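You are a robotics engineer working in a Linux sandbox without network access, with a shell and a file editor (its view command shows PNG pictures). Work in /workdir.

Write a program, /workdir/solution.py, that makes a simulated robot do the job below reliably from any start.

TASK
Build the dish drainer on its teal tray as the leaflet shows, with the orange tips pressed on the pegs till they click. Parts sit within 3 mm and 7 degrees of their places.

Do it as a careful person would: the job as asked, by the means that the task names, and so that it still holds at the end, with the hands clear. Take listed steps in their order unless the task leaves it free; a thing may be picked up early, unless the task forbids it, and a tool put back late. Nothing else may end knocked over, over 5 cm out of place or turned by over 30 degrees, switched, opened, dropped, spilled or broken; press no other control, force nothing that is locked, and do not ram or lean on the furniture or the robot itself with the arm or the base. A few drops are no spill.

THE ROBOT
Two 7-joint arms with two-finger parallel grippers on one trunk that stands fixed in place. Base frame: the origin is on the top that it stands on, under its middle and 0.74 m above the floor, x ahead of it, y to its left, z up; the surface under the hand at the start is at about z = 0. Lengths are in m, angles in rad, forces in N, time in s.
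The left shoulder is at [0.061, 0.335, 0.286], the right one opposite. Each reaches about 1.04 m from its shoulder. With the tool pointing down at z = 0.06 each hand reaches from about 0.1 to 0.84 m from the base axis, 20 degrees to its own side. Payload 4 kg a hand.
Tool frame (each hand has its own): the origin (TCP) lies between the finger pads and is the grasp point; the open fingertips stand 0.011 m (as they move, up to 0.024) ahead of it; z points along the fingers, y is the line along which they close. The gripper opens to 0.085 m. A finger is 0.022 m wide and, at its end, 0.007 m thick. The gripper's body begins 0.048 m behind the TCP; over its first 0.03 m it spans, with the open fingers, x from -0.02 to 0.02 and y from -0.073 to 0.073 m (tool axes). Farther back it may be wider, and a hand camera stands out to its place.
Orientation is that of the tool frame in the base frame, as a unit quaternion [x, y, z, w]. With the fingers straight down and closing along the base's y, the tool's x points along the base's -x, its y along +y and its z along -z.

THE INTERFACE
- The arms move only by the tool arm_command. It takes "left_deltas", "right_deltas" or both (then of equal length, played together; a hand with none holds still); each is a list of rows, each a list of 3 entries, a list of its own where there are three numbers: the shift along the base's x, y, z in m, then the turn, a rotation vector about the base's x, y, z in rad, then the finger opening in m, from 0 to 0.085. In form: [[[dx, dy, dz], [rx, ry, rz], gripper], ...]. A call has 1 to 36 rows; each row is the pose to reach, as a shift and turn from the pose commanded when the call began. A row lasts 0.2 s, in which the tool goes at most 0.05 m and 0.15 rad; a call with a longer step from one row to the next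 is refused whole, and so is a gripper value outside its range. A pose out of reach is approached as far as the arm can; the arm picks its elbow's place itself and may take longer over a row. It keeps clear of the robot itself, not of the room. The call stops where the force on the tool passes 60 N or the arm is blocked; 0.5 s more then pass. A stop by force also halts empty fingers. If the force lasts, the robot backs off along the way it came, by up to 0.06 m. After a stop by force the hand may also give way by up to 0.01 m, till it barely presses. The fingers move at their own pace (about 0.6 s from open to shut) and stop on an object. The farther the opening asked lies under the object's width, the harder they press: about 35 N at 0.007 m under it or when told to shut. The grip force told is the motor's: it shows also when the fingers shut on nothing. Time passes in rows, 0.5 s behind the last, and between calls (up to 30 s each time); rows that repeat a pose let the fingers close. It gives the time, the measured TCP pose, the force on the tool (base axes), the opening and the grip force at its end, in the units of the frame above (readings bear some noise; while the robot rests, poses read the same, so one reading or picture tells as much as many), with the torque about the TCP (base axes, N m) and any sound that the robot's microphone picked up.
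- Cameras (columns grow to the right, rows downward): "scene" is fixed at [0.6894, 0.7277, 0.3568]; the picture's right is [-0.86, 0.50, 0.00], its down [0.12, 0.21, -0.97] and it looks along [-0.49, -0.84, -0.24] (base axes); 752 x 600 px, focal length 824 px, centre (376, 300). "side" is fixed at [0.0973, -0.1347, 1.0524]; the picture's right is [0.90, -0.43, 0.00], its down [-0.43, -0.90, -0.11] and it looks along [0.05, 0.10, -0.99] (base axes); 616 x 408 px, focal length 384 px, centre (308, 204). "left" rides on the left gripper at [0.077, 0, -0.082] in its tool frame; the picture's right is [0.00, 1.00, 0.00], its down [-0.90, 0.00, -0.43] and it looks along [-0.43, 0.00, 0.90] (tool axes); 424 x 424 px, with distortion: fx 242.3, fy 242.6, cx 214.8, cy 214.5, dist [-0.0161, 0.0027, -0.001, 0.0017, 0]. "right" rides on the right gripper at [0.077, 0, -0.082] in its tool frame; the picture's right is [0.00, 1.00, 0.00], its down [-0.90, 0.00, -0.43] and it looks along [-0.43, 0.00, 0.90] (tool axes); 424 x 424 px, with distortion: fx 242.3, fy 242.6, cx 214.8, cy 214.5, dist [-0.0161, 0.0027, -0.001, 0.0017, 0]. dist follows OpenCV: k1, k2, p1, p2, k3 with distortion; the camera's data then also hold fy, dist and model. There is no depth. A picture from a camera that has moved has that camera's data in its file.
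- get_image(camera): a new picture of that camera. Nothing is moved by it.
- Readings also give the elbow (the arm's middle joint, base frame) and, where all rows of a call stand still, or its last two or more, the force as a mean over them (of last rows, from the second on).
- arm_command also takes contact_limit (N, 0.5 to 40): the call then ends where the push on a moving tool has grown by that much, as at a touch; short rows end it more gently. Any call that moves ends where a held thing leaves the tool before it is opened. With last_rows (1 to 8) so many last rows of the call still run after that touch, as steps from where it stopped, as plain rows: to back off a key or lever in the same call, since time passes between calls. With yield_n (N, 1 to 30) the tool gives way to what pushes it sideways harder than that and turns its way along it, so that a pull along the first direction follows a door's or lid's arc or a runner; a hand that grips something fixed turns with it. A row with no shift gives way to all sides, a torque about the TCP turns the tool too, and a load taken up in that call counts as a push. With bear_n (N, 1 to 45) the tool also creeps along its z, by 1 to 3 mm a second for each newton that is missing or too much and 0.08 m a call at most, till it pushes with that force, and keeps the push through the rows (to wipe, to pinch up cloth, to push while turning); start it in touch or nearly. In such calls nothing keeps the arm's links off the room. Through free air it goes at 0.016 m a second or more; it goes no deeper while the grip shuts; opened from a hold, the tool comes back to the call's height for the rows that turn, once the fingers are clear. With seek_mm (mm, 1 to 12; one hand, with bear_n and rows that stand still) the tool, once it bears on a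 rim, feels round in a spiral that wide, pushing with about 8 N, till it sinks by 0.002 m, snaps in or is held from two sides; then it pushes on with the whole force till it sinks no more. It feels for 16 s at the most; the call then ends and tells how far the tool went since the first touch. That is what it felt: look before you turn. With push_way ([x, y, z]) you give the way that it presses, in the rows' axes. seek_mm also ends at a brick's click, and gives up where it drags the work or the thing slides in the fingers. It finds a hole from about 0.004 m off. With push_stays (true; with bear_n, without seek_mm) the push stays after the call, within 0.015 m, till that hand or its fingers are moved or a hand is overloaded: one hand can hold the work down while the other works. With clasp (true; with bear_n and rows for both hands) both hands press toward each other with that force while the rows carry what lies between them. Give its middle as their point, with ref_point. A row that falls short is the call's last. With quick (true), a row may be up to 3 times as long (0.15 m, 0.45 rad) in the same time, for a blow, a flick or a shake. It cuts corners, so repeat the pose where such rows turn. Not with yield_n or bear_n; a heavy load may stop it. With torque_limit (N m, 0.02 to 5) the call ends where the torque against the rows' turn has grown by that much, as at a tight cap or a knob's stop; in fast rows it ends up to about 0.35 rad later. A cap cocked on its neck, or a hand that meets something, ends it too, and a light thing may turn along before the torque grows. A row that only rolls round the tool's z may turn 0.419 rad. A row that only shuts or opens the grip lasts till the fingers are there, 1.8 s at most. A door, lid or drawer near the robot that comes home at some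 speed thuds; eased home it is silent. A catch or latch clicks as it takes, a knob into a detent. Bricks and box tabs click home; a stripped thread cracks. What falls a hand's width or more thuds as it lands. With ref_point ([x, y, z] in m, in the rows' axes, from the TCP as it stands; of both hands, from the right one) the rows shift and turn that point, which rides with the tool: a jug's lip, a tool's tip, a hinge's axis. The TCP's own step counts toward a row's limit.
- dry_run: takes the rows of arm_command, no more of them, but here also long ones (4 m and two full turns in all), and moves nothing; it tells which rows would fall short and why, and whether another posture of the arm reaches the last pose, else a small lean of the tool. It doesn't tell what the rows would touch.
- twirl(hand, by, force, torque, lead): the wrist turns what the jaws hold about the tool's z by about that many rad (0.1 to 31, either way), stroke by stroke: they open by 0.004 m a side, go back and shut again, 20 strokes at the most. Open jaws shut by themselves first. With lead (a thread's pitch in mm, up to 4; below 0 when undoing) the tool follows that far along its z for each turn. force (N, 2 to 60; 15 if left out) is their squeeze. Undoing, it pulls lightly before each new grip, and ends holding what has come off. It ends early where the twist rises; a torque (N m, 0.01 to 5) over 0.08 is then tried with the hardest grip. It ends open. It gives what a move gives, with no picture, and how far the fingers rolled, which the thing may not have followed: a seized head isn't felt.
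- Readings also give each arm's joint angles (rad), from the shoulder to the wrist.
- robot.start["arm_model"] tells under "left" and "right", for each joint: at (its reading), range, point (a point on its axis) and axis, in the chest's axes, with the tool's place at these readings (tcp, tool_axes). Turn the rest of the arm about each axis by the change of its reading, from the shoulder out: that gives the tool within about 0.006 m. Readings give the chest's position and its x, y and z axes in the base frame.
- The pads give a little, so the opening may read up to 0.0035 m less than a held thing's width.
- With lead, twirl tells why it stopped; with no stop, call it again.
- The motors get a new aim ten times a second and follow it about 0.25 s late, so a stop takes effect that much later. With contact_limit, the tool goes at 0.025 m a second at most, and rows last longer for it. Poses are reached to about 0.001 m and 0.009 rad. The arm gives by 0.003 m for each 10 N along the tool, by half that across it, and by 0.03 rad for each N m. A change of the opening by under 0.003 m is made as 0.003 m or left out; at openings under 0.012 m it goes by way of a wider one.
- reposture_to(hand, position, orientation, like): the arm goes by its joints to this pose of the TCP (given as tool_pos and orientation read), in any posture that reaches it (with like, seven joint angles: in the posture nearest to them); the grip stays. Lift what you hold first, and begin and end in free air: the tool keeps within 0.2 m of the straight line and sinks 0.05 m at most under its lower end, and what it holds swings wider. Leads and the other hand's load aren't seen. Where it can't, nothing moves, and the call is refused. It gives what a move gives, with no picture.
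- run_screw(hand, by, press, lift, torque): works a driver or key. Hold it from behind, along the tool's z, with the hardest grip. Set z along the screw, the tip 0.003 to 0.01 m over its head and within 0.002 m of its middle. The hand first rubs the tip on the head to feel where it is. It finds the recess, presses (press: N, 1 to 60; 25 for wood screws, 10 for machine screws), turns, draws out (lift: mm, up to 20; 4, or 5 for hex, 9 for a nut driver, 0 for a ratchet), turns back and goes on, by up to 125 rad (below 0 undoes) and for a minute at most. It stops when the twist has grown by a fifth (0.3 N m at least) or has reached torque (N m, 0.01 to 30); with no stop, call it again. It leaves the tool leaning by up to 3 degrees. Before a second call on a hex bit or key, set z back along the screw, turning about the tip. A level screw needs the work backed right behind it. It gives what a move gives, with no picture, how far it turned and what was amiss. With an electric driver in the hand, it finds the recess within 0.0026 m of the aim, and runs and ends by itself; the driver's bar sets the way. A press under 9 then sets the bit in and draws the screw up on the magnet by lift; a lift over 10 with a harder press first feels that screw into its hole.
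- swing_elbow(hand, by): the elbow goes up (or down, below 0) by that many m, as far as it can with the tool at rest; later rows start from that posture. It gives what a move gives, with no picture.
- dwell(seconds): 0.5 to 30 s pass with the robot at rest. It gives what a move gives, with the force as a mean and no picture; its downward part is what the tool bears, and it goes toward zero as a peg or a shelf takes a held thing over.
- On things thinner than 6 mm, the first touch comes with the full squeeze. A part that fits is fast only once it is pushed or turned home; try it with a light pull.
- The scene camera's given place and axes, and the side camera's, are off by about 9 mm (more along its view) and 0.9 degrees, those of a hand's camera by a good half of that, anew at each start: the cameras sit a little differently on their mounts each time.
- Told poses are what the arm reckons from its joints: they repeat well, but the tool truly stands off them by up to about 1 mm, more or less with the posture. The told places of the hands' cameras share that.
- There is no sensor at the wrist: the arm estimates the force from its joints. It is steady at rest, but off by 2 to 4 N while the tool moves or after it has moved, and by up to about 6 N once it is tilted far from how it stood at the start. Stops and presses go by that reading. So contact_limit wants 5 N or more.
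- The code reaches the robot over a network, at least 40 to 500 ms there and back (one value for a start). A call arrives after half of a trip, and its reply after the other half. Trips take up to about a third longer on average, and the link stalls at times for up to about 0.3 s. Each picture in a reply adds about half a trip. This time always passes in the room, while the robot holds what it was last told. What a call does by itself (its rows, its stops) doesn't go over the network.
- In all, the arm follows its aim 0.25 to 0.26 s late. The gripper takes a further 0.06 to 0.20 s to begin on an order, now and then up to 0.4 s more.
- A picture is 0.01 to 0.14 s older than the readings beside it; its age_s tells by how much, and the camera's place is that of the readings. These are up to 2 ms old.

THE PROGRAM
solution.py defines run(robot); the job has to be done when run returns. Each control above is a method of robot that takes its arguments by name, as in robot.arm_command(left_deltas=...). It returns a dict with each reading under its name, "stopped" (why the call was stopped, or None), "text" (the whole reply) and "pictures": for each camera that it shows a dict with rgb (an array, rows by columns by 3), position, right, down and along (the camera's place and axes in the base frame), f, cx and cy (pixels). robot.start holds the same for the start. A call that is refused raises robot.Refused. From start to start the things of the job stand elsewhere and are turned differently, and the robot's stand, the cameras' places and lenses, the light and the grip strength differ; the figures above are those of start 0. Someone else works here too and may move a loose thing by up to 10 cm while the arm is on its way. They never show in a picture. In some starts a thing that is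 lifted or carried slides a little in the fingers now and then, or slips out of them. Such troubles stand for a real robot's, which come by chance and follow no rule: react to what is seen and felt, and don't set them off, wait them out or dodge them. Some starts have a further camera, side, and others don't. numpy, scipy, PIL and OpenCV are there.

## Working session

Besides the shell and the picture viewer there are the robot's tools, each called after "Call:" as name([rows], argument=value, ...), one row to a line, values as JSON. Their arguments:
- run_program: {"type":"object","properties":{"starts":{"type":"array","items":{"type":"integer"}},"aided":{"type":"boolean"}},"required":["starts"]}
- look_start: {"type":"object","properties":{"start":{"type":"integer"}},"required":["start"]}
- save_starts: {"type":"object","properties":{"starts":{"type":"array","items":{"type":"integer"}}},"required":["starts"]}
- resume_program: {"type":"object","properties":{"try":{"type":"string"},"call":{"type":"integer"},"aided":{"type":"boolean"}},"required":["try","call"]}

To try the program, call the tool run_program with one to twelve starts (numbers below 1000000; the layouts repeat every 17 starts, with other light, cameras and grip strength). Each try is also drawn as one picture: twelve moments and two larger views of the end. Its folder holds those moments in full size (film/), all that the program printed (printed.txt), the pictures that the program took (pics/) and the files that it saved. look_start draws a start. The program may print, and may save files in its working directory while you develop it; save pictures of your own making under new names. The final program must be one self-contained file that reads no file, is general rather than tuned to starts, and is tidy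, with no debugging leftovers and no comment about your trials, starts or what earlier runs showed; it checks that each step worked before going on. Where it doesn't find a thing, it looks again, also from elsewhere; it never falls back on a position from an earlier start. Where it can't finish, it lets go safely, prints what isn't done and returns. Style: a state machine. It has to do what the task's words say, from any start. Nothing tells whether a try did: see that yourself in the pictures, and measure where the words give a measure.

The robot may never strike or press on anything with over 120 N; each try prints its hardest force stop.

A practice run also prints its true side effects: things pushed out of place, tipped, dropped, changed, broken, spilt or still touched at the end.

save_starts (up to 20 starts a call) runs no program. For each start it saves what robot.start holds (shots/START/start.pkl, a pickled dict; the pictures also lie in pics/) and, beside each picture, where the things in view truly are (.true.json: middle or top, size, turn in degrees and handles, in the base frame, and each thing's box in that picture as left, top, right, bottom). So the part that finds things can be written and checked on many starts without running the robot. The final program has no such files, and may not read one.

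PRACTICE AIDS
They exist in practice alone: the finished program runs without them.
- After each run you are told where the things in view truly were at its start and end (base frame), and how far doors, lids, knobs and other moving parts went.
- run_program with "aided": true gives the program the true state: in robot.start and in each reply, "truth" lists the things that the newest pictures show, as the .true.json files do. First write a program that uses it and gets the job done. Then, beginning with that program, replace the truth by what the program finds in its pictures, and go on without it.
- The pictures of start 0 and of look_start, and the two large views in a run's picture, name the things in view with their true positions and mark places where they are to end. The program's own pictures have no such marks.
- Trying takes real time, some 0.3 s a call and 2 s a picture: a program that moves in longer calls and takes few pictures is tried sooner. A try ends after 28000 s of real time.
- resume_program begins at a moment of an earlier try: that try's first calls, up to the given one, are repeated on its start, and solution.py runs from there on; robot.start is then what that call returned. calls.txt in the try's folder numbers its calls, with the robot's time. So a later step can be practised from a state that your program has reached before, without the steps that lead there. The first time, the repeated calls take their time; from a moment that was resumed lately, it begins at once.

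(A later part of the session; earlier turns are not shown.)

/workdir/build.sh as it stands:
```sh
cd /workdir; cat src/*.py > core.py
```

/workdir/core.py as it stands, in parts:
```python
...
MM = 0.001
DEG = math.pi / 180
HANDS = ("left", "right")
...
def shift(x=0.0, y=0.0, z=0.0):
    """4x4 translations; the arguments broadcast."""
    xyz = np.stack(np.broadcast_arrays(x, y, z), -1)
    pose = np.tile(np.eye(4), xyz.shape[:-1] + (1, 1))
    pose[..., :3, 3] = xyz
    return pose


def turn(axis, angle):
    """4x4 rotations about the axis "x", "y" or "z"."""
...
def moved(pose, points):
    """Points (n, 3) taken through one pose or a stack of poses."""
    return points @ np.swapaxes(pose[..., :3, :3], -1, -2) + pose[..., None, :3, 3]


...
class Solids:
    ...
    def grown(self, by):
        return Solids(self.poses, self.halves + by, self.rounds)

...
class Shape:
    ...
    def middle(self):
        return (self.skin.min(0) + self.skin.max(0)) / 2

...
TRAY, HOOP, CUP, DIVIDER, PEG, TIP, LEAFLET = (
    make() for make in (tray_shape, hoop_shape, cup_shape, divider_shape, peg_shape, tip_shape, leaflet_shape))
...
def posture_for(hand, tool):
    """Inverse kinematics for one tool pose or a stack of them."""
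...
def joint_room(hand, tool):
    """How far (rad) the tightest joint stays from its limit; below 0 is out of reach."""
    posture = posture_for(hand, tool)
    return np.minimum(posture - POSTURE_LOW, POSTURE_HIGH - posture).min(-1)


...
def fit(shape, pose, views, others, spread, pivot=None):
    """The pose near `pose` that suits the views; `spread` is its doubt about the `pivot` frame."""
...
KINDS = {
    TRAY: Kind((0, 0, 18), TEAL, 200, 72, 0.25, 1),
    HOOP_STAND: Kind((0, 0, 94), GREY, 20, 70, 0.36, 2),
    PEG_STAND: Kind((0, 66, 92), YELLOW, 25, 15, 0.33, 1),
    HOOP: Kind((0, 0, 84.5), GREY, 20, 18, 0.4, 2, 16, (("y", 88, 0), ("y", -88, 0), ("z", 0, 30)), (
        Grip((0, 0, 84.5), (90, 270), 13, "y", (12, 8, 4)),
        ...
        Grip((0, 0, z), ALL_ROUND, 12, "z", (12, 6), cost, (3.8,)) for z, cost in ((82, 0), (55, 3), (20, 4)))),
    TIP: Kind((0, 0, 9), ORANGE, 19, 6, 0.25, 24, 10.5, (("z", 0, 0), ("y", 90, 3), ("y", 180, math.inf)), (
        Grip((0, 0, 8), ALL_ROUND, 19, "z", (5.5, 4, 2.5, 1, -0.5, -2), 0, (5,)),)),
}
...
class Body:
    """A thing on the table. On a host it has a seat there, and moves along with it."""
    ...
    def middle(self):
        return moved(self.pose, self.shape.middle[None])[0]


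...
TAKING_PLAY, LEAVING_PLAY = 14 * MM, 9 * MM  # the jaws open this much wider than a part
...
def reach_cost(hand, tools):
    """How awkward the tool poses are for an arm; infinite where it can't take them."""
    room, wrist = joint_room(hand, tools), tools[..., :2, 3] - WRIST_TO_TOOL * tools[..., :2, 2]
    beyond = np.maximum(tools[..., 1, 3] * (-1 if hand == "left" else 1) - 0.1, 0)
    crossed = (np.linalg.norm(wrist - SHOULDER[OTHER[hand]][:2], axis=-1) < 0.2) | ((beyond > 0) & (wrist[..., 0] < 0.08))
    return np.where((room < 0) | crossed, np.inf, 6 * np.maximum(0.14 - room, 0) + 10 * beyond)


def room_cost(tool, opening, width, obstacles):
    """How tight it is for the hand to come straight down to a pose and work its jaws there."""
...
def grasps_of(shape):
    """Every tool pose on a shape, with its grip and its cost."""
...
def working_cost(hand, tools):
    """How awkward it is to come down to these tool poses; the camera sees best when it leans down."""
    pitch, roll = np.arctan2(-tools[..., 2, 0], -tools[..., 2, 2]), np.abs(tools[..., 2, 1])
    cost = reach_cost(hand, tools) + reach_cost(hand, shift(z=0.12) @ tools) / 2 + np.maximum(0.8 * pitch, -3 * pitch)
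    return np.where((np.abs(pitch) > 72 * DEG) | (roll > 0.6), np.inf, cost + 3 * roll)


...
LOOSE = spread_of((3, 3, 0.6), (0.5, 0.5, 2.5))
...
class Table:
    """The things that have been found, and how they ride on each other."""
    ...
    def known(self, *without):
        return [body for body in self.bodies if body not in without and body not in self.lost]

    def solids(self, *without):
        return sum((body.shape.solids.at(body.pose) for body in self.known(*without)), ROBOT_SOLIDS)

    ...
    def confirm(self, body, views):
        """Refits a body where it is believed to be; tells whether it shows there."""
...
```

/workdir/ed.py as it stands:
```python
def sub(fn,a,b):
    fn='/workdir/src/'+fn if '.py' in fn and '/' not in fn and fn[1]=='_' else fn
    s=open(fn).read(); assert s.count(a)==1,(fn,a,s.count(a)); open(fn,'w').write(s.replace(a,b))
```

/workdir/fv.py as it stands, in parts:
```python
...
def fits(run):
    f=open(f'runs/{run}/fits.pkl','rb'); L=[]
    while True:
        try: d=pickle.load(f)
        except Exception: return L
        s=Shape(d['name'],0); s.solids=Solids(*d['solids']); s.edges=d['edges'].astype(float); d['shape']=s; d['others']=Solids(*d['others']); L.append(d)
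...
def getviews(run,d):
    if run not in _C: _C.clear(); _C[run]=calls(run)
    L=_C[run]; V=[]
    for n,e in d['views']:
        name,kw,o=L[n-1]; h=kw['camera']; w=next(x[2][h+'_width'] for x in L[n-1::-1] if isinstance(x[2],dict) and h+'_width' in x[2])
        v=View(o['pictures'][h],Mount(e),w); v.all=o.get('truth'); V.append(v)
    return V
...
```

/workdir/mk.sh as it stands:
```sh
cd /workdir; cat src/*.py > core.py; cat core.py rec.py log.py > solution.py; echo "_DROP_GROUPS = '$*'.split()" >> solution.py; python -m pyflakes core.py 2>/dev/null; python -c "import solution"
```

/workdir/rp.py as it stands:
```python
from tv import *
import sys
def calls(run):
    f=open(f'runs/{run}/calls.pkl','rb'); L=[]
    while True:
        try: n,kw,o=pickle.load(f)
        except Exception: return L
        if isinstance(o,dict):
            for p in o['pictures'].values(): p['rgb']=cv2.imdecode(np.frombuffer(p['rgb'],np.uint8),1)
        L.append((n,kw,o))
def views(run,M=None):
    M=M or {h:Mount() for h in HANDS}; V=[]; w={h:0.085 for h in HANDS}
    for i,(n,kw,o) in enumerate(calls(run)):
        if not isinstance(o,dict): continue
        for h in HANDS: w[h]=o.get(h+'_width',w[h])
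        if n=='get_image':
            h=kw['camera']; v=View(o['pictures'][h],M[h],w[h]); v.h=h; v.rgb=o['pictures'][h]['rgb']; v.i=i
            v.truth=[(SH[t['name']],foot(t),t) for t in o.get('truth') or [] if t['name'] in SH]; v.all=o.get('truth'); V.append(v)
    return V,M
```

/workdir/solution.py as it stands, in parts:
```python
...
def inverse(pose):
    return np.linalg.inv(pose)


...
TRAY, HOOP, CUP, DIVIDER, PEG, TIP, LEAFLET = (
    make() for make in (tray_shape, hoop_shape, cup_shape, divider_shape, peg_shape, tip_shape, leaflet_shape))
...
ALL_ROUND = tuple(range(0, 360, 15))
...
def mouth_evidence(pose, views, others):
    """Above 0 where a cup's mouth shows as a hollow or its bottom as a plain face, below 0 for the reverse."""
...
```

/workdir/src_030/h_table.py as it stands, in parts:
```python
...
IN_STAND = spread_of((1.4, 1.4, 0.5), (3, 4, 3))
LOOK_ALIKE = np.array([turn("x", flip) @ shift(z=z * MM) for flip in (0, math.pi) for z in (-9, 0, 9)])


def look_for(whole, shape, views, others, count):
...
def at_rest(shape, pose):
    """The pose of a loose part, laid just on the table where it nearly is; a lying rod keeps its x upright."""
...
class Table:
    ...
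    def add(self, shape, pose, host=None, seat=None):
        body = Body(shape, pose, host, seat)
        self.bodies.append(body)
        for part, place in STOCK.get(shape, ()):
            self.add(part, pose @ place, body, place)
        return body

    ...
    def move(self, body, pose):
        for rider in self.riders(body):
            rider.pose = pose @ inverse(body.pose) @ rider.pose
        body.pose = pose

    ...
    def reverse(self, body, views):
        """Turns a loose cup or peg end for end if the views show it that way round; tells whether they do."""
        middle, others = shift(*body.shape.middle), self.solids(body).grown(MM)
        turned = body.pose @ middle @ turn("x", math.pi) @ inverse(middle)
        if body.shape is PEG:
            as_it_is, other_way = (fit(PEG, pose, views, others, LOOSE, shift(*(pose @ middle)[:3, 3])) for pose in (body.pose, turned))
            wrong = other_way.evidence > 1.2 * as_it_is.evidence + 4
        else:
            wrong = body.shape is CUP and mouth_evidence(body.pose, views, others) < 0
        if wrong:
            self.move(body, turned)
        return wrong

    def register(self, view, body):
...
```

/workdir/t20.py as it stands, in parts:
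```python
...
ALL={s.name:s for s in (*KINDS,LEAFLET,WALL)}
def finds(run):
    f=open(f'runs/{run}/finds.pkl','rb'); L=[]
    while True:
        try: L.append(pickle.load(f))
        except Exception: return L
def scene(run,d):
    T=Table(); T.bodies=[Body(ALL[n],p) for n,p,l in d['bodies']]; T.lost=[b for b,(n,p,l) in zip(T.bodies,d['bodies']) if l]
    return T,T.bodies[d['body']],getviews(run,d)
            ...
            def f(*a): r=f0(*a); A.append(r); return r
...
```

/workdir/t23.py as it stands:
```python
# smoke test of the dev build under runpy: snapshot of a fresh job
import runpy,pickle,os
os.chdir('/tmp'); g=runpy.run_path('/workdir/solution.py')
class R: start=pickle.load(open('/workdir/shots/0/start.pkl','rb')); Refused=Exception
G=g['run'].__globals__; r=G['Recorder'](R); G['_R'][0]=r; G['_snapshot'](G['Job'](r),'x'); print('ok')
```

```bash
cd /workdir; cat slips.py | head -30; python slips.py 2>&1 | tail -32 | cut -c1-170; cat t32.py
```

```text
from rp import *
import glob,os
for d in sorted(glob.glob('runs/0*')):
    r=os.path.basename(d)
    if not os.path.exists(d+'/calls.pkl'): continue
    f=open(d+'/calls.pkl','rb'); i=0; out=[]; held=0; w={h:0.085 for h in HANDS}
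    while True:
        try: n,kw,o=pickle.load(f)
        except Exception: break
        i+=1
        if isinstance(o,dict) and ('left the tool' in str(o.get('stopped')) ):
            h=next(h for h in HANDS if h+'_deltas' in kw)
            out.append(f"#{i} t{o['clock']:.0f} {h} w{w[h]*1000:.0f} at {np.round(np.array(o[h+'_tool_pos'])*1000)} rows{len(kw[h+'_deltas'])} {o.get('heard')}")
        if isinstance(o,dict):
            for h in HANDS: w[h]=o.get(h+'_width',w[h])
    print(r,i,out)
019_start27 130 []
020_start27 130 []
021_start27 187 []
023_start31 294 []
023_start32 266 []
023_start33 284 ['#155 t376 left w54 at [258. 193. 212.] rows8 None', '#228 t540 right w10 at [254. 194. 208.] rows4 thud']
023_start34 343 ['#306 t605 right w19 at [ 272. -175.   58.] rows4 None']
023_start35 345 []
023_start36 366 []
024_start37 348 []
024_start38 374 []
024_start39 340 ['#220 t505 right w12 at [ 260. -121.  262.] rows20 thud']
024_start40 358 []
024_start41 328 []
024_start42 369 []
026_start43 263 ['#216 t580 right w28 at [ 458. -363.   59.] rows4 None']
026_start44 303 []
026_start45 241 []
026_start46 287 []
026_start47 608 []
026_start48 281 []
027_start49 173 ['#130 t359 left w12 at [126. 114. 149.] rows4 None']
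027_start50 161 []
028_start51 466 []
028_start52 382 []
028_start53 197 []
028_start54 421 []
029_start52 94 []
032_start55 609 []
032_start56 495 []
032_start57 456 ['#93 t302 right w8 at [382. 314.  60.] rows4 None']
032_start58 306 ['#194 t474 right w68 at [ 156. -150.  211.] rows12 thud']
from t16 import *
def lean(g): return round(math.degrees(math.atan2(-g[2,0],-g[2,2])))
def one(a):
    s,name,seed=a; T,sl,p=world(s,name); rng=np.random.default_rng(s+100*seed); O=T.solids(p); seat=sl.base.part.pose@sl.seat; skin=p.shape.solids.skin(0.005)
    R=[r for r,c in rests(p.shape) if r[2,2]<0.5]; home=p.pose[:3,3]
    for k in range(500):
        xy=(home+(seat[:3,3]-home)*rng.uniform())[:2]+rng.normal(size=2)*0.06
        p.pose=shift(*xy)@turn('z',rng.uniform(0,7))@R[rng.integers(len(R))]
        if clearance(skin,[p.pose],O)>0.004: break
    H={h:0 for h in HANDS}; t=time.process_time(); d=next(plans_for(p,seat,O,H),None)
    r=way_round(p,seat,O,plans_for(p,None,O,H)); t1=time.process_time(); x=way_across(p,seat,O,pickings(p,O,H)); t2=time.process_time()
    s=f"{s} room {clearance(skin,[p.pose],O)*1000:.0f} D {d and round(d.cost,1)} R {r and round(r.cost,1)} X {x and round(x.cost,1)} t{t1-t:.0f}+{t2-t1:.0f}"
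    if x: g=x.ending@x.grasp; s+=f" {x.hand} z{x.grip.point[2]} w{x.grip.width} l{lean(x.grasp)} dir{g[:3,2].round(1)} -> z{x.onward.grip.point[2]} w{x.onward.grip.width} l{lean(x.onward.grasp)} dir{(x.ending@x.onward.grasp)[:3,2].round(1)}"
    return s
if __name__=='__main__':
    for name in sys.argv[1:]:
        with Pool(2) as P: R=P.map(one,[(s,name,0) for s in range(17)],1)
        print(name); print('\n'.join(R))
```

```bash
cd /workdir; cat > t36.py <<'EOF'
# why no plan: rebuild the table from a recorded find
from t20 import *
run=sys.argv[1].replace('.','_start'); d=[d for d in finds(run) if d['n']>=int(sys.argv[2])][0]
T=Table(); T.bodies=[Body(ALL[n],p) for n,p,l in d['bodies']]; b=T.bodies[d['body']]; O=T.solids(b)
print(b.shape.name,(b.middle*1000).round(),b.pose[:3,:3].round(2))
G,grips,C=grasps_of(b.shape)
for h in HANDS:
    P=b.pose@G; w=working_cost(h,P); ok=np.flatnonzero(np.isfinite(w)); r=np.array([room_cost(P[g],grips[g].width*MM+TAKING_PLAY,grips[g].width*MM,O) for g in ok])
    pitch,roll=np.arctan2(-P[...,2,0],-P[...,2,2]),np.abs(P[...,2,1]); up=np.flatnonzero((np.abs(pitch)<72*DEG)&(roll<0.6))
    free=[g for g in up if np.isfinite(room_cost(P[g],grips[g].width*MM+TAKING_PLAY,grips[g].width*MM,O))]
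    print(h,'reachable',len(ok),'free',np.isfinite(r).sum(),'upright',len(up),'free at all',len(free))
    for g in free[:12]: print('   ',grips[g].point,grips[g].width,P[g][:3,2].round(2),'posture',posture_for(h,P[g]).round(2),'room',joint_room(h,P[g]).round(2),joint_room(h,shift(z=0.12)@P[g]).round(2),reach_cost(h,P[g]).round(1))
EOF
python t36.py 032.58 270
```

```text
divider [ 189. -190.    4.] [[-0.93  0.02 -0.37]
 [-0.37 -0.05  0.93]
 [ 0.    1.    0.05]]
left reachable 16 free 0 upright 265 free at all 3
    (0, 0, 89) 28 [-0.28  0.69 -0.67] posture [-1.29  1.64  0.   -0.1   2.33  3.  ] room -0.45 -0.59 inf
    (0, 0, 42) 46.6 [ 0.08 -0.19 -0.98] posture [-1.35  0.77  1.76  0.08  0.4   2.91] room -0.21 -0.25 inf
    (0, 0, 42) 46.6 [ 0.12 -0.3  -0.95] posture [-1.36  0.75  1.9   0.31  0.18 -0.47] room -0.17 0.15 inf
right reachable 85 free 0 upright 265 free at all 3
    (0, 0, 89) 28 [-0.28  0.69 -0.67] posture [-0.22  1.    2.62  1.46  0.66  2.48] room -0.15 -0.34 inf
    (0, 0, 42) 46.6 [ 0.08 -0.19 -0.98] posture [ 1.08  0.56  2.58 -0.85  0.21 -0.02] room -0.14 0.05 inf
    (0, 0, 42) 46.6 [ 0.12 -0.3  -0.95] posture [ 1.2   0.6   2.5  -0.68  0.36  3.06] room -0.36 0.09 inf
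```

```bash
cd /workdir; cat > t37.py <<'EOF'
# which way up does a tip lie: evidence of the rest poses in recorded views
from t20 import *
import glob,os
def ways(p):
    return [shift(*p)@turn('z',y)@turn('y',t)@shift(*-TIP.middle) for t,y in [(0,0),(math.pi,0)]+[(math.pi/2,a) for a in np.radians(np.arange(0,360,30))]]
def tilt(p): return round(math.degrees(math.acos(np.clip(p[2,2],-1,1))))
def yaw(p): return round(math.degrees(math.atan2(p[1,2],p[0,2])))
def report(tag,V,p,others,tt):
    t=time.time(); F=[fit(TIP,w,V,others,LOOSE,shift(*p)) for w in ways(p)]; L=sorted(F[2:],key=lambda f:-f.evidence)
    print(tag,'true',tt,f'up e{F[0].evidence:.0f} q{F[0].quality:.2f} down e{F[1].evidence:.0f} lying',' '.join(f'e{f.evidence:.0f}/q{f.quality:.2f}/y{yaw(f.pose)}' for f in L[:3]),f'{time.time()-t:.1f}s')
for path in sorted(glob.glob('runs/0[123]*/finds.pkl')):
    run=path.split('/')[1]
    for d in finds(run):
        if d['bodies'][d['body']][0]!='tip' or len(d['views'])!=4 or (run=='032_start56' and d['n']>400) or (run=='026_start47' and d['n']>330): continue
        T,b,V=scene(run,d); known=[k.middle for k in T.known(b) if k.shape is TIP]
        tr={tuple(t['centre']):t for v in V for t in v.all or [] if t['name']=='peg tip' and t['centre'][2]<0.05 and all(np.linalg.norm(k-t['centre'])>0.01 for k in known)}
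        for c,t in tr.items(): report(f"{run} {d['n']}",V,np.array(c),T.solids(b).grown(MM),(t['tilt'],t['yaw']))
run='032_start55'
for d in fits(run):
    if d['n'] in (421,424,465,468) and d['name']=='tip': report(f"{run} {d['n']}",getviews(run,d),moved(d['result'],TIP.middle[None])[0],d['others'],'')
EOF
time python t37.py 2>&1 | tail -30
```

```text
014_start4 370 true (0, 141.0) up e65 q0.65 down e26 lying e36/q0.52/y1 e35/q0.51/y91 e35/q0.50/y120 3.0s
015_start7 657 true (0, 152.0) up e36 q0.60 down e23 lying e24/q0.45/y-150 e23/q0.46/y180 e21/q0.43/y150 3.1s
015_start7 657 true (0, -103.0) up e33 q0.71 down e25 lying e27/q0.61/y31 e25/q0.58/y59 e24/q0.65/y-121 1.8s
015_start7 689 true (0, -103.0) up e72 q0.68 down e45 lying e43/q0.57/y-120 e43/q0.56/y-30 e43/q0.56/y-90 2.8s
023_start34 316 true (0, 64.0) up e80 q0.74 down e37 lying e49/q0.59/y-119 e49/q0.60/y89 e49/q0.59/y60 3.0s
024_start40 326 true (0, 20.0) up e58 q0.61 down e26 lying e38/q0.52/y90 e37/q0.53/y119 e34/q0.50/y-60 3.1s
024_start42 308 true (0, 170.0) up e80 q0.75 down e34 lying e46/q0.56/y29 e42/q0.57/y90 e42/q0.57/y119 3.2s
024_start42 343 true (0, 170.0) up e78 q0.74 down e30 lying e43/q0.57/y-178 e43/q0.57/y1 e42/q0.57/y-89 3.2s
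032_start55 440 true (89, 29.0) up e10 q0.53 down e11 lying e13/q0.60/y-60 e11/q0.54/y-30 e9/q0.49/y-90 1.3s
032_start55 463 true (89, 29.0) up e34 q0.45 down e24 lying e57/q0.65/y-60 e47/q0.59/y120 e33/q0.48/y148 2.6s
032_start56 397 true (0, 49.0) up e36 q0.52 down e17 lying e25/q0.44/y-180 e24/q0.42/y-120 e23/q0.43/y-59 3.1s
032_start57 384 true (0, 65.0) up e74 q0.70 down e35 lying e43/q0.54/y61 e43/q0.56/y149 e40/q0.54/y-1 2.8s
032_start55 421 true  up e24 q0.62 down e18 lying e19/q0.60/y-91 e17/q0.54/y88 e17/q0.57/y-119 0.9s
032_start55 424 true  up e42 q0.69 down e23 lying e21/q0.45/y-28 e17/q0.42/y-4 e16/q0.40/y180 0.8s
032_start55 465 true  up e7 q0.36 down e4 lying e20/q0.57/y-61 e10/q0.41/y120 e8/q0.39/y-150 0.7s
032_start55 468 true  up e16 q0.41 down e11 lying e42/q0.62/y-62 e21/q0.44/y121 e12/q0.35/y-89 0.7s
real	0m43.765s
user	0m43.458s
sys	0m0.393s
```

```bash
cd /workdir; cat > /tmp/e.py <<'EOF'
from ed import sub
sub('h_table.py', '''        """Turns a loose cup or peg end for end if the views show it that way round; tells whether they do."""
        middle, others = shift(*body.shape.middle), self.solids(body).grown(MM)
        turned = body.pose @ middle @ turn("x", math.pi) @ inverse(middle)
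        if body.shape is PEG:
            as_it_is, other_way = (fit(PEG, pose, views, others, LOOSE, shift(*(pose @ middle)[:3, 3])) for pose in (body.pose, turned))
            wrong = other_way.evidence > 1.2 * as_it_is.evidence + 4
        else:
            wrong = body.shape is CUP and mouth_evidence(body.pose, views, others) < 0
        if wrong:
            self.move(body, turned)
        return wrong
''', '''        """Turns a loose cup, peg or tip if the views show it another way round; tells whether they do."""
        shape, middle, others = body.shape, shift(*body.shape.middle), self.solids(body).grown(MM)
        turned = body.pose @ middle @ turn("x", math.pi) @ inverse(middle)
        if shape in (PEG, TIP):
            ways = [turned] if shape is PEG else [at_rest(TIP, way) for way in shift(*body.middle) @ TIP_WAYS @ inverse(middle)]
            as_it_is, *other_ways = (fit(shape, way, views, others, LOOSE, shift(*body.middle)).evidence for way in (body.pose, *ways))
            turned, wrong = ways[np.argmax(other_ways)], max(other_ways) > 1.2 * max(as_it_is, 0) + 4
        else:
            wrong = shape is CUP and mouth_evidence(body.pose, views, others) < 0
        if wrong:
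            self.move(body, turned)
        return wrong
''')
sub('h_table.py', '''for flip in (0, math.pi) for z in (-9, 0, 9)])
''', '''for flip in (0, math.pi) for z in (-9, 0, 9)])
TIP_WAYS = np.r_[turn("y", np.array([0, math.pi])), turn("z", np.radians(ALL_ROUND)) @ turn("y", math.pi / 2)]
''')
EOF
python /tmp/e.py; sh mk.sh tip+1; echo "_ABORT=6; _SKIP=['hoop','cup','divider','peg 3','tip 3']; _TILT=1.1; _OPEN=0.06" >> solution.py; python t23.py
cat > t38.py <<'EOF'
from t20 import *
import glob
def tilt(p): return round(math.degrees(math.acos(np.clip(p[2,2],-1,1))))
run='032_start55'; n=0
for d in fits(run):
    if d['n'] in (465,468) and d['name']=='tip':
        T=Table(); b=T.add(TIP,d['result']); t=time.time(); print(d['n'],T.reverse(b,getviews(run,d)),tilt(b.pose),b.pose[:3,2].round(2),(b.middle*1000).round(1),f'{time.time()-t:.1f}s')
flips=0
for run in ['024_start%d'%i for i in range(37,43)]+['023_start31','023_start32']:
    for d in fits(run):
        if d['name']=='tip' and d['result'][2,3]<0.005 and d['q']>0.25 and len(d['views'])==1:
            T=Table(); b=T.add(TIP,d['result']); n+=1; flips+=T.reverse(b,getviews(run,d))
print(n,'upright cases, flips',flips)
EOF
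time python t38.py
```

```text
ok
465 True 90 [ 0.5  -0.87  0.  ] [184.5 306.5   9.5] 2.2s
468 True 90 [ 0.5  -0.87  0.  ] [183.5 305.7   9.5] 1.3s
37 upright cases, flips 0
real	0m55.875s
user	0m55.854s
sys	0m0.207s
```

Call:
run_program(starts=[59,60], aided=true)

```text
start 59: the program ran to its end; ended at 484 s after 163 calls; force stops 0; side effects: none; picture: runs/033_start59/film.png
truly, at the start (base frame, m): drainer tray middle [0.229, 0.151, 0.017], turned -90.0 degrees; plate hoop middle [0.262, 0.498, 0.053], turned -117.0 degrees; plate hoop middle [0.244, 0.462, 0.053], turned -117.0 degrees; plate hoop middle [0.226, 0.426, 0.053], turned -117.0 degrees; plate hoop middle [0.208, 0.391, 0.053], turned -117.0 degrees; cup peg middle [0.086, -0.195, 0.061], turned -83.0 degrees; cup peg middle [0.129, -0.19, 0.061], turned -83.0 degrees; cup peg middle [0.173, -0.185, 0.061], turned -83.0 degrees; cutlery cup middle [0.206, -0.075, 0.039], turned 165.0 degrees; cup divider middle [0.219, -0.179, 0.055], turned -83.0 degrees; peg tip middle [0.012, 0.083, 0.009], turned -3.0 degrees; peg tip middle [0.374, 0.144, 0.009], turned 172.0 degrees; peg tip middle [0.329, -0.096, 0.009], turned 18.0 degrees; dish drainer leaflet middle [0.514, 0.102, 0.133], turned -93.0 degrees; hoop block middle [0.235, 0.444, 0.013], turned -117.0 degrees; peg block middle [0.153, -0.187, 0.014], turned -83.0 degrees
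truly, at the end (base frame, m): drainer tray middle [0.229, 0.151, 0.017], turned -90.0 degrees; plate hoop middle [0.262, 0.498, 0.053], turned -117.0 degrees; plate hoop middle [0.244, 0.462, 0.053], turned -117.0 degrees; plate hoop middle [0.226, 0.426, 0.053], turned -117.0 degrees; plate hoop middle [0.208, 0.391, 0.053], turned -117.0 degrees; cup peg middle [0.086, -0.195, 0.061], turned -83.0 degrees; cup peg middle [0.187, 0.054, 0.067], turned -135.0 degrees; cup peg middle [0.271, 0.114, 0.067], turned -135.0 degrees; cutlery cup middle [0.206, -0.075, 0.039], turned 165.0 degrees; cup divider middle [0.219, -0.179, 0.055], turned -83.0 degrees; peg tip middle [0.012, 0.083, 0.009], turned -3.0 degrees; peg tip middle [0.374, 0.144, 0.009], turned 172.0 degrees; peg tip middle [0.369, -0.201, 0.01], turned -82.0 degrees; tile shard middle [0.355, -0.324, 0.007], turned -38.0 degrees; tile shard middle [0.257, -0.323, 0.007], turned -120.0 degrees; peg block middle [0.153, -0.187, 0.014], turned -83.0 degrees
tip 1, grasp: looking for the tip.
tip 1, carry: backing off.
tip 1, carry: the part is not in the fingers.
tip 1, carry: looking for the tip.
tip 1, grasp: looking for the tip.
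t484 [peg 1] watch, [tip 1] grasp>lost tip, DROP, carry>lost tip, reversed, grasp>lost tip, reversed, reversed, ABORT

start 60: the program ran to its end; ended at 693 s after 247 calls; force stops 0; side effects: none; picture: runs/033_start60/film.png
truly, at the start (base frame, m): drainer tray middle [0.284, -0.008, 0.017], turned -79.0 degrees; plate hoop middle [0.202, 0.379, 0.053], turned -104.0 degrees; plate hoop middle [0.193, 0.34, 0.053], turned -104.0 degrees; plate hoop middle [0.184, 0.301, 0.053], turned -104.0 degrees; plate hoop middle [0.174, 0.262, 0.053], turned -104.0 degrees; cup peg middle [0.217, -0.3, 0.061], turned -62.0 degrees; cup peg middle [0.256, -0.279, 0.061], turned -62.0 degrees; cup peg middle [0.294, -0.259, 0.061], turned -62.0 degrees; cutlery cup middle [0.561, -0.27, 0.039], turned 166.0 degrees; cup divider middle [0.335, -0.237, 0.055], turned -62.0 degrees; peg tip middle [0.441, -0.225, 0.009], turned 26.0 degrees; peg tip middle [0.291, 0.323, 0.009], turned -113.0 degrees; peg tip middle [0.11, 0.037, 0.009], turned 42.0 degrees; dish drainer leaflet middle [0.566, 0.038, 0.133], turned -94.0 degrees; tile shard middle [0.405, -0.424, 0.007], turned -38.0 degrees; peg block middle [0.277, -0.268, 0.014], turned -62.0 degrees
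truly, at the end (base frame, m): drainer tray middle [0.284, -0.008, 0.017], turned -79.0 degrees; plate hoop middle [0.202, 0.379, 0.053], turned -104.0 degrees; plate hoop middle [0.193, 0.34, 0.053], turned -104.0 degrees; plate hoop middle [0.184, 0.301, 0.053], turned -104.0 degrees; plate hoop middle [0.174, 0.262, 0.053], turned -104.0 degrees; cup peg middle [0.217, -0.3, 0.061], turned -62.0 degrees; cup peg middle [0.262, -0.111, 0.067], turned -34.0 degrees; cup peg middle [0.333, -0.035, 0.067], turned -33.0 degrees; cutlery cup middle [0.561, -0.27, 0.039], turned 166.0 degrees; cup divider middle [0.335, -0.237, 0.055], turned -62.0 degrees; peg tip middle [0.333, -0.035, 0.116], turned 128.0 degrees; peg tip middle [0.262, -0.111, 0.116], turned 130.0 degrees; peg tip middle [0.11, 0.037, 0.009], turned 42.0 degrees; soap pump middle [0.325, 0.755, 0.079], turned -90.0 degrees; tile shard middle [0.215, -0.519, 0.007], turned -37.0 degrees; soap pump middle [0.385, 0.755, 0.079], turned -90.0 degrees
tip 1, grasp: looking for the tip.
tip 1, carry: backing off.
tip 1, recover: the part is not in the fingers.
tip 1, recover: looking for the tip.
tip 1, grasp: the part is not in the fingers.
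tip 1, grasp: looking for the tip.
tip 2, carry: backing off.
tip 2, recover: the part is not in the fingers.
tip 2, recover: looking for the tip.
The dish drainer is built.
t693 [tip 1] grasp>lost tip, DROP, reversed, set down, grasp>lost tip, watch, [tip 2] DROP, watch
```

```bash
cd /workdir; for s in 59 60; do awk '/==== tip 1/{on=1} on' runs/033_start$s/log.txt | grep -v "tray ok\|peg ok\|tray NO" | sed -e 's/ cpu[0-9.]*//; s/^ *//; s/  */ /g; s/\[ /[/g' | cut -c1-135 | head -40; echo; done
```

```text
choose -> APPROACH #99 t228 ==== tip 1 left lean 0 w19 cost 1.0 at [329. -98. -2.] tilt 0.1
#105 tip ok v1 q0.61 s48 d[-0.1 1.4 2.1] r0.1 tilt 0.0 err [0. -0.1 -0.5] tt 0
approach -> GRASP #105 t256 
#108 tip NO v1 q0.08 s58 d[5.6 -1.6 0. ] r0.1 tilt 0.0 err [-32.4 63.3 -0.5] tt 0
grasp -> FIND #108 t265 
#117 rediscover tip True v4 err [0.8 -1. -0.5] tt 0
find -> CHOOSE #117 t284 
choose -> APPROACH #117 t284 ==== tip 1 right lean 8 w19 cost 1.5 at [368. -162. 0.] tilt 0.0
#122 tip ok v1 q0.71 s48 d[-0.3 1.3 -0. ] r0.0 tilt 0.0 err [0.5 0.3 -0.5] tt 0
approach -> GRASP #122 t322 
#125 tip ok v1 q0.76 s58 d[-0.7 0. 0.1] r0.0 tilt 0.0 err [-0.2 0.4 -0.4] tt 0
grasp -> CARRY #127 t336 
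carry RAISED Refused('row 1 steps farther than a row can; nothing moved') line _answer 53
#130 play [] off [0.1 0.1 -0.7] F[0.0, -0.4, 0.6] w25.3 thud
recover -> CARRY #130 t340 
carry -> FIND #131 t341 
#141 rediscover tip True v4 err [0.8 0.4 -1.5] tt 134
find -> CHOOSE #141 t362 
choose -> APPROACH #141 t362 ==== tip 1 right lean -30 w19 cost 3.4 at [366. -193. 6.] tilt 72.7
#143 tip ok v1 q0.35 s51 d[-0.1 0.5 -0.1] r0.8 tilt 72.6 err [0.7 0.9 -1.5] tt 134
REVERSED tip 90.0
approach -> CHOOSE #143 t391 
choose -> APPROACH #143 t391 ==== tip 1 right lean -50 w19 cost 6.9 at [362. -196. 10.] tilt 90.0
#145 tip ok v1 q0.35 s53 d[-1.9 0.5 0.1] r0.6 tilt 90.0 err [-1.2 1.4 -0.4] tt 134
approach -> GRASP #145 t402 
#148 tip NO v1 q0.24 s51 d[-2.1 1. 0.2] r0.3 tilt 89.9 err [-3.4 2.4 -0.3] tt 134
grasp -> FIND #148 t412 
#157 rediscover tip True v4 err [1. 1.3 -0.5] tt 134
find -> CHOOSE #157 t432 
choose -> APPROACH #157 t432 ==== tip 1 right lean -50 w19 cost 7.0 at [369. -208. 10.] tilt 90.0
#159 tip ok v1 q0.51 s54 d[0.6 -1.7 -0. ] r0.7 tilt 90.0 err [1.5 -0.4 -0.5] tt 134
approach -> GRASP #159 t463 
#162 tip ok v1 q0.31 s52 d[-1.6 -2.6 0.7] r1.3 tilt 90.0 err [-0.4 -2.9 0.2] tt 134
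REVERSED tip 90.0
grasp -> CHOOSE #162 t472 
choose -> APPROACH #162 t472 ==== tip 1 right lean -40 w19 cost 5.0 at [369. -212. 10.] tilt 90.0
#164 tip ok v1 q0.46 s56 d[2.1 2.7 -0.2] r0.5 tilt 90.0 err [1.6 -0.2 -0.7] tt 134
REVERSED tip 90.0
approach -> CHOOSE #164 t484 

choose -> APPROACH #86 t218 ==== tip 1 right lean 0 w19 cost 0.8 at [441. -225. -0.] tilt 0.1
#88 tip ok v1 q0.71 s44 d[-0.8 0.7 0.1] r0.1 tilt 0.0 err [-0.6 0.3 -0.5] tt 0
approach -> GRASP #88 t231 
#91 tip NO v1 q0.01 s57 d[-0.3 0.1 0. ] r0.0 tilt 0.0 err [-38.9 74.4 -0.5] tt 0
grasp -> FIND #91 t241 
#100 rediscover tip True v4 err [0.1 -0.5 -0.5] tt 0
find -> CHOOSE #100 t260 
choose -> APPROACH #100 t260 ==== tip 1 right lean 0 w19 cost 0.6 at [479. -300. 0.] tilt 0.0
#102 tip ok v1 q0.65 s46 d[-0.2 0.2 -0. ] r0.0 tilt 0.0 err [-0.1 -0.4 -0.5] tt 0
approach -> GRASP #102 t292 
#105 tip ok v1 q0.75 s52 d[-0.4 -0. 0. ] r0.1 tilt 0.1 err [-0.5 -0.4 -0.5] tt 0
grasp -> CARRY #107 t306 
DROPPED at row 13 of 14 [472. -261. 168.]
carry RAISED Blocked() line travel 1638
recover -> FIND #112 t315 
REVERSED tip 90.0
#122 rediscover tip True v4 err [0.3 -1.3 0.5] tt 90
find -> CHOOSE #122 t335 
choose -> APPROACH #122 t335 ==== tip 1 right ASIDE 90.0 lean 90 w19 cost 9.5 at [496. -305. 10.] tilt 90.0
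#125 tip ok v1 q0.53 s39 d[-1. 1.1 -0. ] r0.1 tilt 90.0 err [-0.7 -0.2 0.5] tt 90
approach -> GRASP #125 t368 
#128 tip ok v1 q0.69 s47 d[-0.1 0.1 -0.3] r0.4 tilt 89.9 err [-0.8 -0.1 0.2] tt 90
grasp -> CARRY #130 t382 
carry -> SET_DOWN #130 t382 
set_down -> CHOOSE #135 t397 
choose -> APPROACH #135 t397 ==== tip 1 right lean -40 w19 cost 5.3 at [444. -312. 8.] tilt 89.9
#138 tip ok v1 q0.63 s53 d[2.9 -0.5 1.5] r0.5 tilt 89.9 err [0.1 0.1 0.4] tt 88
approach -> GRASP #138 t410 
#141 tip ok v1 q0.72 s47 d[1. 1.3 0.7] r0.3 tilt 89.9 err [1.1 1.4 1.1] tt 88
grasp -> FIND #143 t424 
#152 rediscover tip True v4 err [0.2 0. 0.5] tt 90
find -> CHOOSE #152 t443 
choose -> APPROACH #152 t443 ==== tip 1 right lean 60 w19 cost 8.3 at [438. -298. 10.] tilt 90.0
#155 tip ok v1 q0.61 s33 d[0.2 -0.1 -0. ] r0.1 tilt 90.0 err [0.5 -0.1 0.5] tt 90
approach -> GRASP #155 t476 
#158 tip ok v1 q0.70 s44 d[-0.1 -0. -0.1] r0.4 tilt 89.8 err [0.4 -0.1 0.4] tt 90
grasp -> CARRY #160 t490 
#163 held tip v1 q0.63 ev 30/31 d[-0.3 0.3 0.6] r0.4 tilt 0.6 err [-2. 1.4 1.1] tt 1
watch True
#166 held tip v2 q0.64 ev 40/40 d[0.8 -1.2 0.3] r0.1 tilt 0.2 err [-0.7 -0.2 1.1] tt 1
```

```bash
cd /workdir; for s in 59 60; do grep -o "^ *[a-z_]* -> .* cpu[0-9.]*" runs/033_start$s/log.txt | awk '{c=substr($NF,4); t[$1]+=c; a+=c} END{for(k in t) if(t[k]>10) printf "%s %.0f; ",k,t[k]; print "all",a}'; grep "choose ->" runs/033_start$s/log.txt | grep -o "cpu[0-9.]*" | tr '\n' ' '; echo; done
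cat > /tmp/e.py <<'EOF'
from ed import sub
sub('e_plan.py', '''(("z", 0, 0), ("y", 90, 3), ("y", 180, math.inf)), (
''', '''
              (("z", 0, 0), ("y", 90, 3), ("y", 135, math.inf), ("y", 180, math.inf)), (
''')
sub('e_plan.py', '''0.25, 24, 10.5, 
''', '''0.25, 24, 10.5,
''')
sub('h_table.py', '''TIP_WAYS = np.r_[turn("y", np.array([0, math.pi])), turn("z", np.radians(ALL_ROUND)) @ turn("y", math.pi / 2)]
''', '''TIP_WAYS = np.array([turn("z", yaw * DEG) @ turn(axis, degrees * DEG)
                     for axis, degrees, _ in KINDS[TIP].rests for yaw in (ALL_ROUND if degrees % 180 else [0])])
''')
EOF
python /tmp/e.py; sh build.sh; grep -n -A2 "TIP: Kind" core.py
cat > t39.py <<'EOF'
from t20 import *
def tilt(p): return round(math.degrees(math.acos(np.clip(p[2,2],-1,1))))
for run in ('033_start59','033_start60'):
    for d in fits(run):
        if d['name']=='tip' and d['result'][2,3]<0.03 and d['n']>130 and len(d['views'])==1:
            V=getviews(run,d); T=Table(); b=T.add(TIP,d['result']); t=time.time(); r=T.reverse(b,V); t=time.time()-t; ok=T.confirm(b,V)
            tr=min((t for t in V[0].all if t['name']=='peg tip'),key=lambda t:np.linalg.norm(b.middle-t['centre']))
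            print(run,d['n'],r,ok,tilt(b.pose),round(math.degrees(math.atan2(b.pose[1,2],b.pose[0,2]))),(b.middle*1000).round(1),'true',tr['tilt'],tr['yaw'],tr['centre'],f'{t:.1f}s')
EOF
python t39.py & (python t38.py | tail -3); wait
```

```text
take_stock 22; choose 55; approach 11; find 54; all 167.9
cpu3.1 cpu1.3 cpu10.6 cpu8.8 cpu6.8 cpu7.5 cpu8.3 cpu8.1 
take_stock 22; choose 55; approach 14; grasp 11; find 72; all 202.4
cpu3.2 cpu1.3 cpu9.9 cpu8.2 cpu6.8 cpu6.4 cpu6.7 cpu6.4 cpu5.7 cpu0.0 
847:    TIP: Kind((0, 0, 9), ORANGE, 19, 6, 0.25, 24, 10.5,
848-              (("z", 0, 0), ("y", 90, 3), ("y", 135, math.inf), ("y", 180, math.inf)), (
849-        Grip((0, 0, 8), ALL_ROUND, 19, "z", (5.5, 4, 2.5, 1, -0.5, -2), 0, (5,)),)),
033_start59 143 True True 135 -1 [ 369.4 -200.5   10.1] true 134 -82.0 [0.369, -0.201, 0.01] 4.1s
033_start59 145 True True 135 1 [ 369.2 -200.1   10.2] true 134 -82.0 [0.369, -0.201, 0.01] 3.2s
033_start59 148 True True 135 0 [ 367.6 -199.9   10.4] true 134 -82.0 [0.369, -0.201, 0.01] 3.0s
033_start59 159 False True 90 82 [ 370.5 -201.5    9.4] true 134 -82.0 [0.369, -0.201, 0.01] 3.1s
033_start59 162 True True 135 -1 [ 369.7 -201.9   10.4] true 134 -82.0 [0.369, -0.201, 0.01] 3.1s
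033_start59 164 True True 135 0 [ 369.7 -200.2   10.1] true 134 -82.0 [0.369, -0.201, 0.01] 3.2s
033_start60 138 False True 90 -119 [ 443.3 -319.7    9.4] true 88 -23.0 [0.443, -0.32, 0.009] 3.2s
033_start60 141 False True 90 -119 [ 444.3 -318.3   10.1] true 88 -23.0 [0.443, -0.32, 0.009] 2.8s
033_start60 155 False True 90 85 [ 439.5 -290.1    9.5] true 90 -5.0 [0.439, -0.29, 0.009] 3.1s
033_start60 158 False True 90 84 [ 439.4 -290.1    9.4] true 90 -5.0 [0.439, -0.29, 0.009] 3.1s
033_start60 187 False True 0 70 [290.5 322.5   8.5] true 0 -113.0 [0.291, 0.323, 0.009] 3.4s
033_start60 190 False True 0 -13 [289.4 322.7   8.7] true 0 -113.0 [0.291, 0.323, 0.009] 3.0s
033_start60 210 False True 90 99 [333.9 397.5   9.4] true 88 9.0 [0.334, 0.397, 0.009] 3.1s
033_start60 213 False True 90 100 [333.4 396.9  10.2] true 88 9.0 [0.334, 0.397, 0.009] 3.2s
465 True 90 [ 0.5  -0.87  0.  ] [184.5 306.5   9.5] 6.3s
468 True 90 [ 0.5  -0.87  0.  ] [183.5 305.7   9.5] 3.1s
37 upright cases, flips 0
```

```bash
cd /workdir; sh build.sh; python lint.py; cp core.py solution.py; cp core.py core_034.py; rm -rf src_034; cp -r src src_034; wc -l solution.py; diff core_030.py core.py; python -c "import solution; print('ok')"
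```

```text
unused def __add__
undefined top x
undefined top y
undefined top flip
undefined top z
undefined top axis
undefined top degrees
undefined top yaw
undefined top a
lint done
2124 solution.py
847c847,848
<     TIP: Kind((0, 0, 9), ORANGE, 19, 6, 0.25, 24, 10.5, (("z", 0, 0), ("y", 90, 3), ("y", 180, math.inf)), (
---
>     TIP: Kind((0, 0, 9), ORANGE, 19, 6, 0.25, 24, 10.5,
>               (("z", 0, 0), ("y", 90, 3), ("y", 135, math.inf), ("y", 180, math.inf)), (
1348c1349
<             total += end * math.log(rough.std() / 0.04)
---
>             total += end * math.log(max(rough.std(), 0.002) / 0.04)
1368c1369
<     busy *= 0.1 + np.exp(-(np.linalg.norm(cells[:, :2] - place[:2], axis=1) / 0.16) ** 2) + 1e-12
---
>     busy = (busy + 1e-12) * (0.1 + np.exp(-(np.linalg.norm(cells[:, :2] - place[:2], axis=1) / 0.16) ** 2))
1395a1397,1398
> TIP_WAYS = np.array([turn("z", yaw * DEG) @ turn(axis, degrees * DEG)
>                      for axis, degrees, _ in KINDS[TIP].rests for yaw in (ALL_ROUND if degrees % 180 else [0])])
1484,1485c1487,1488
<         """Turns a loose cup or peg end for end if the views show it that way round; tells whether they do."""
<         middle, others = shift(*body.shape.middle), self.solids(body).grown(MM)
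---
>         """Turns a loose cup, peg or tip if the views show it another way round; tells whether they do."""
>         shape, middle, others = body.shape, shift(*body.shape.middle), self.solids(body).grown(MM)
1487,1489c1490,1493
<         if body.shape is PEG:
<             as_it_is, other_way = (fit(PEG, pose, views, others, LOOSE, shift(*(pose @ middle)[:3, 3])) for pose in (body.pose, turned))
<             wrong = other_way.evidence > 1.2 * as_it_is.evidence + 4
---
>         if shape in (PEG, TIP):
>             ways = [turned] if shape is PEG else [at_rest(TIP, way) for way in shift(*body.middle) @ TIP_WAYS @ inverse(middle)]
>             as_it_is, *other_ways = (fit(shape, way, views, others, LOOSE, shift(*body.middle)).evidence for way in (body.pose, *ways))
>             turned, wrong = ways[np.argmax(other_ways)], max(other_ways) > 1.2 * max(as_it_is, 0) + 4
1491c1495
<             wrong = body.shape is CUP and mouth_evidence(body.pose, views, others) < 0
---
>             wrong = shape is CUP and mouth_evidence(body.pose, views, others) < 0
ok
```

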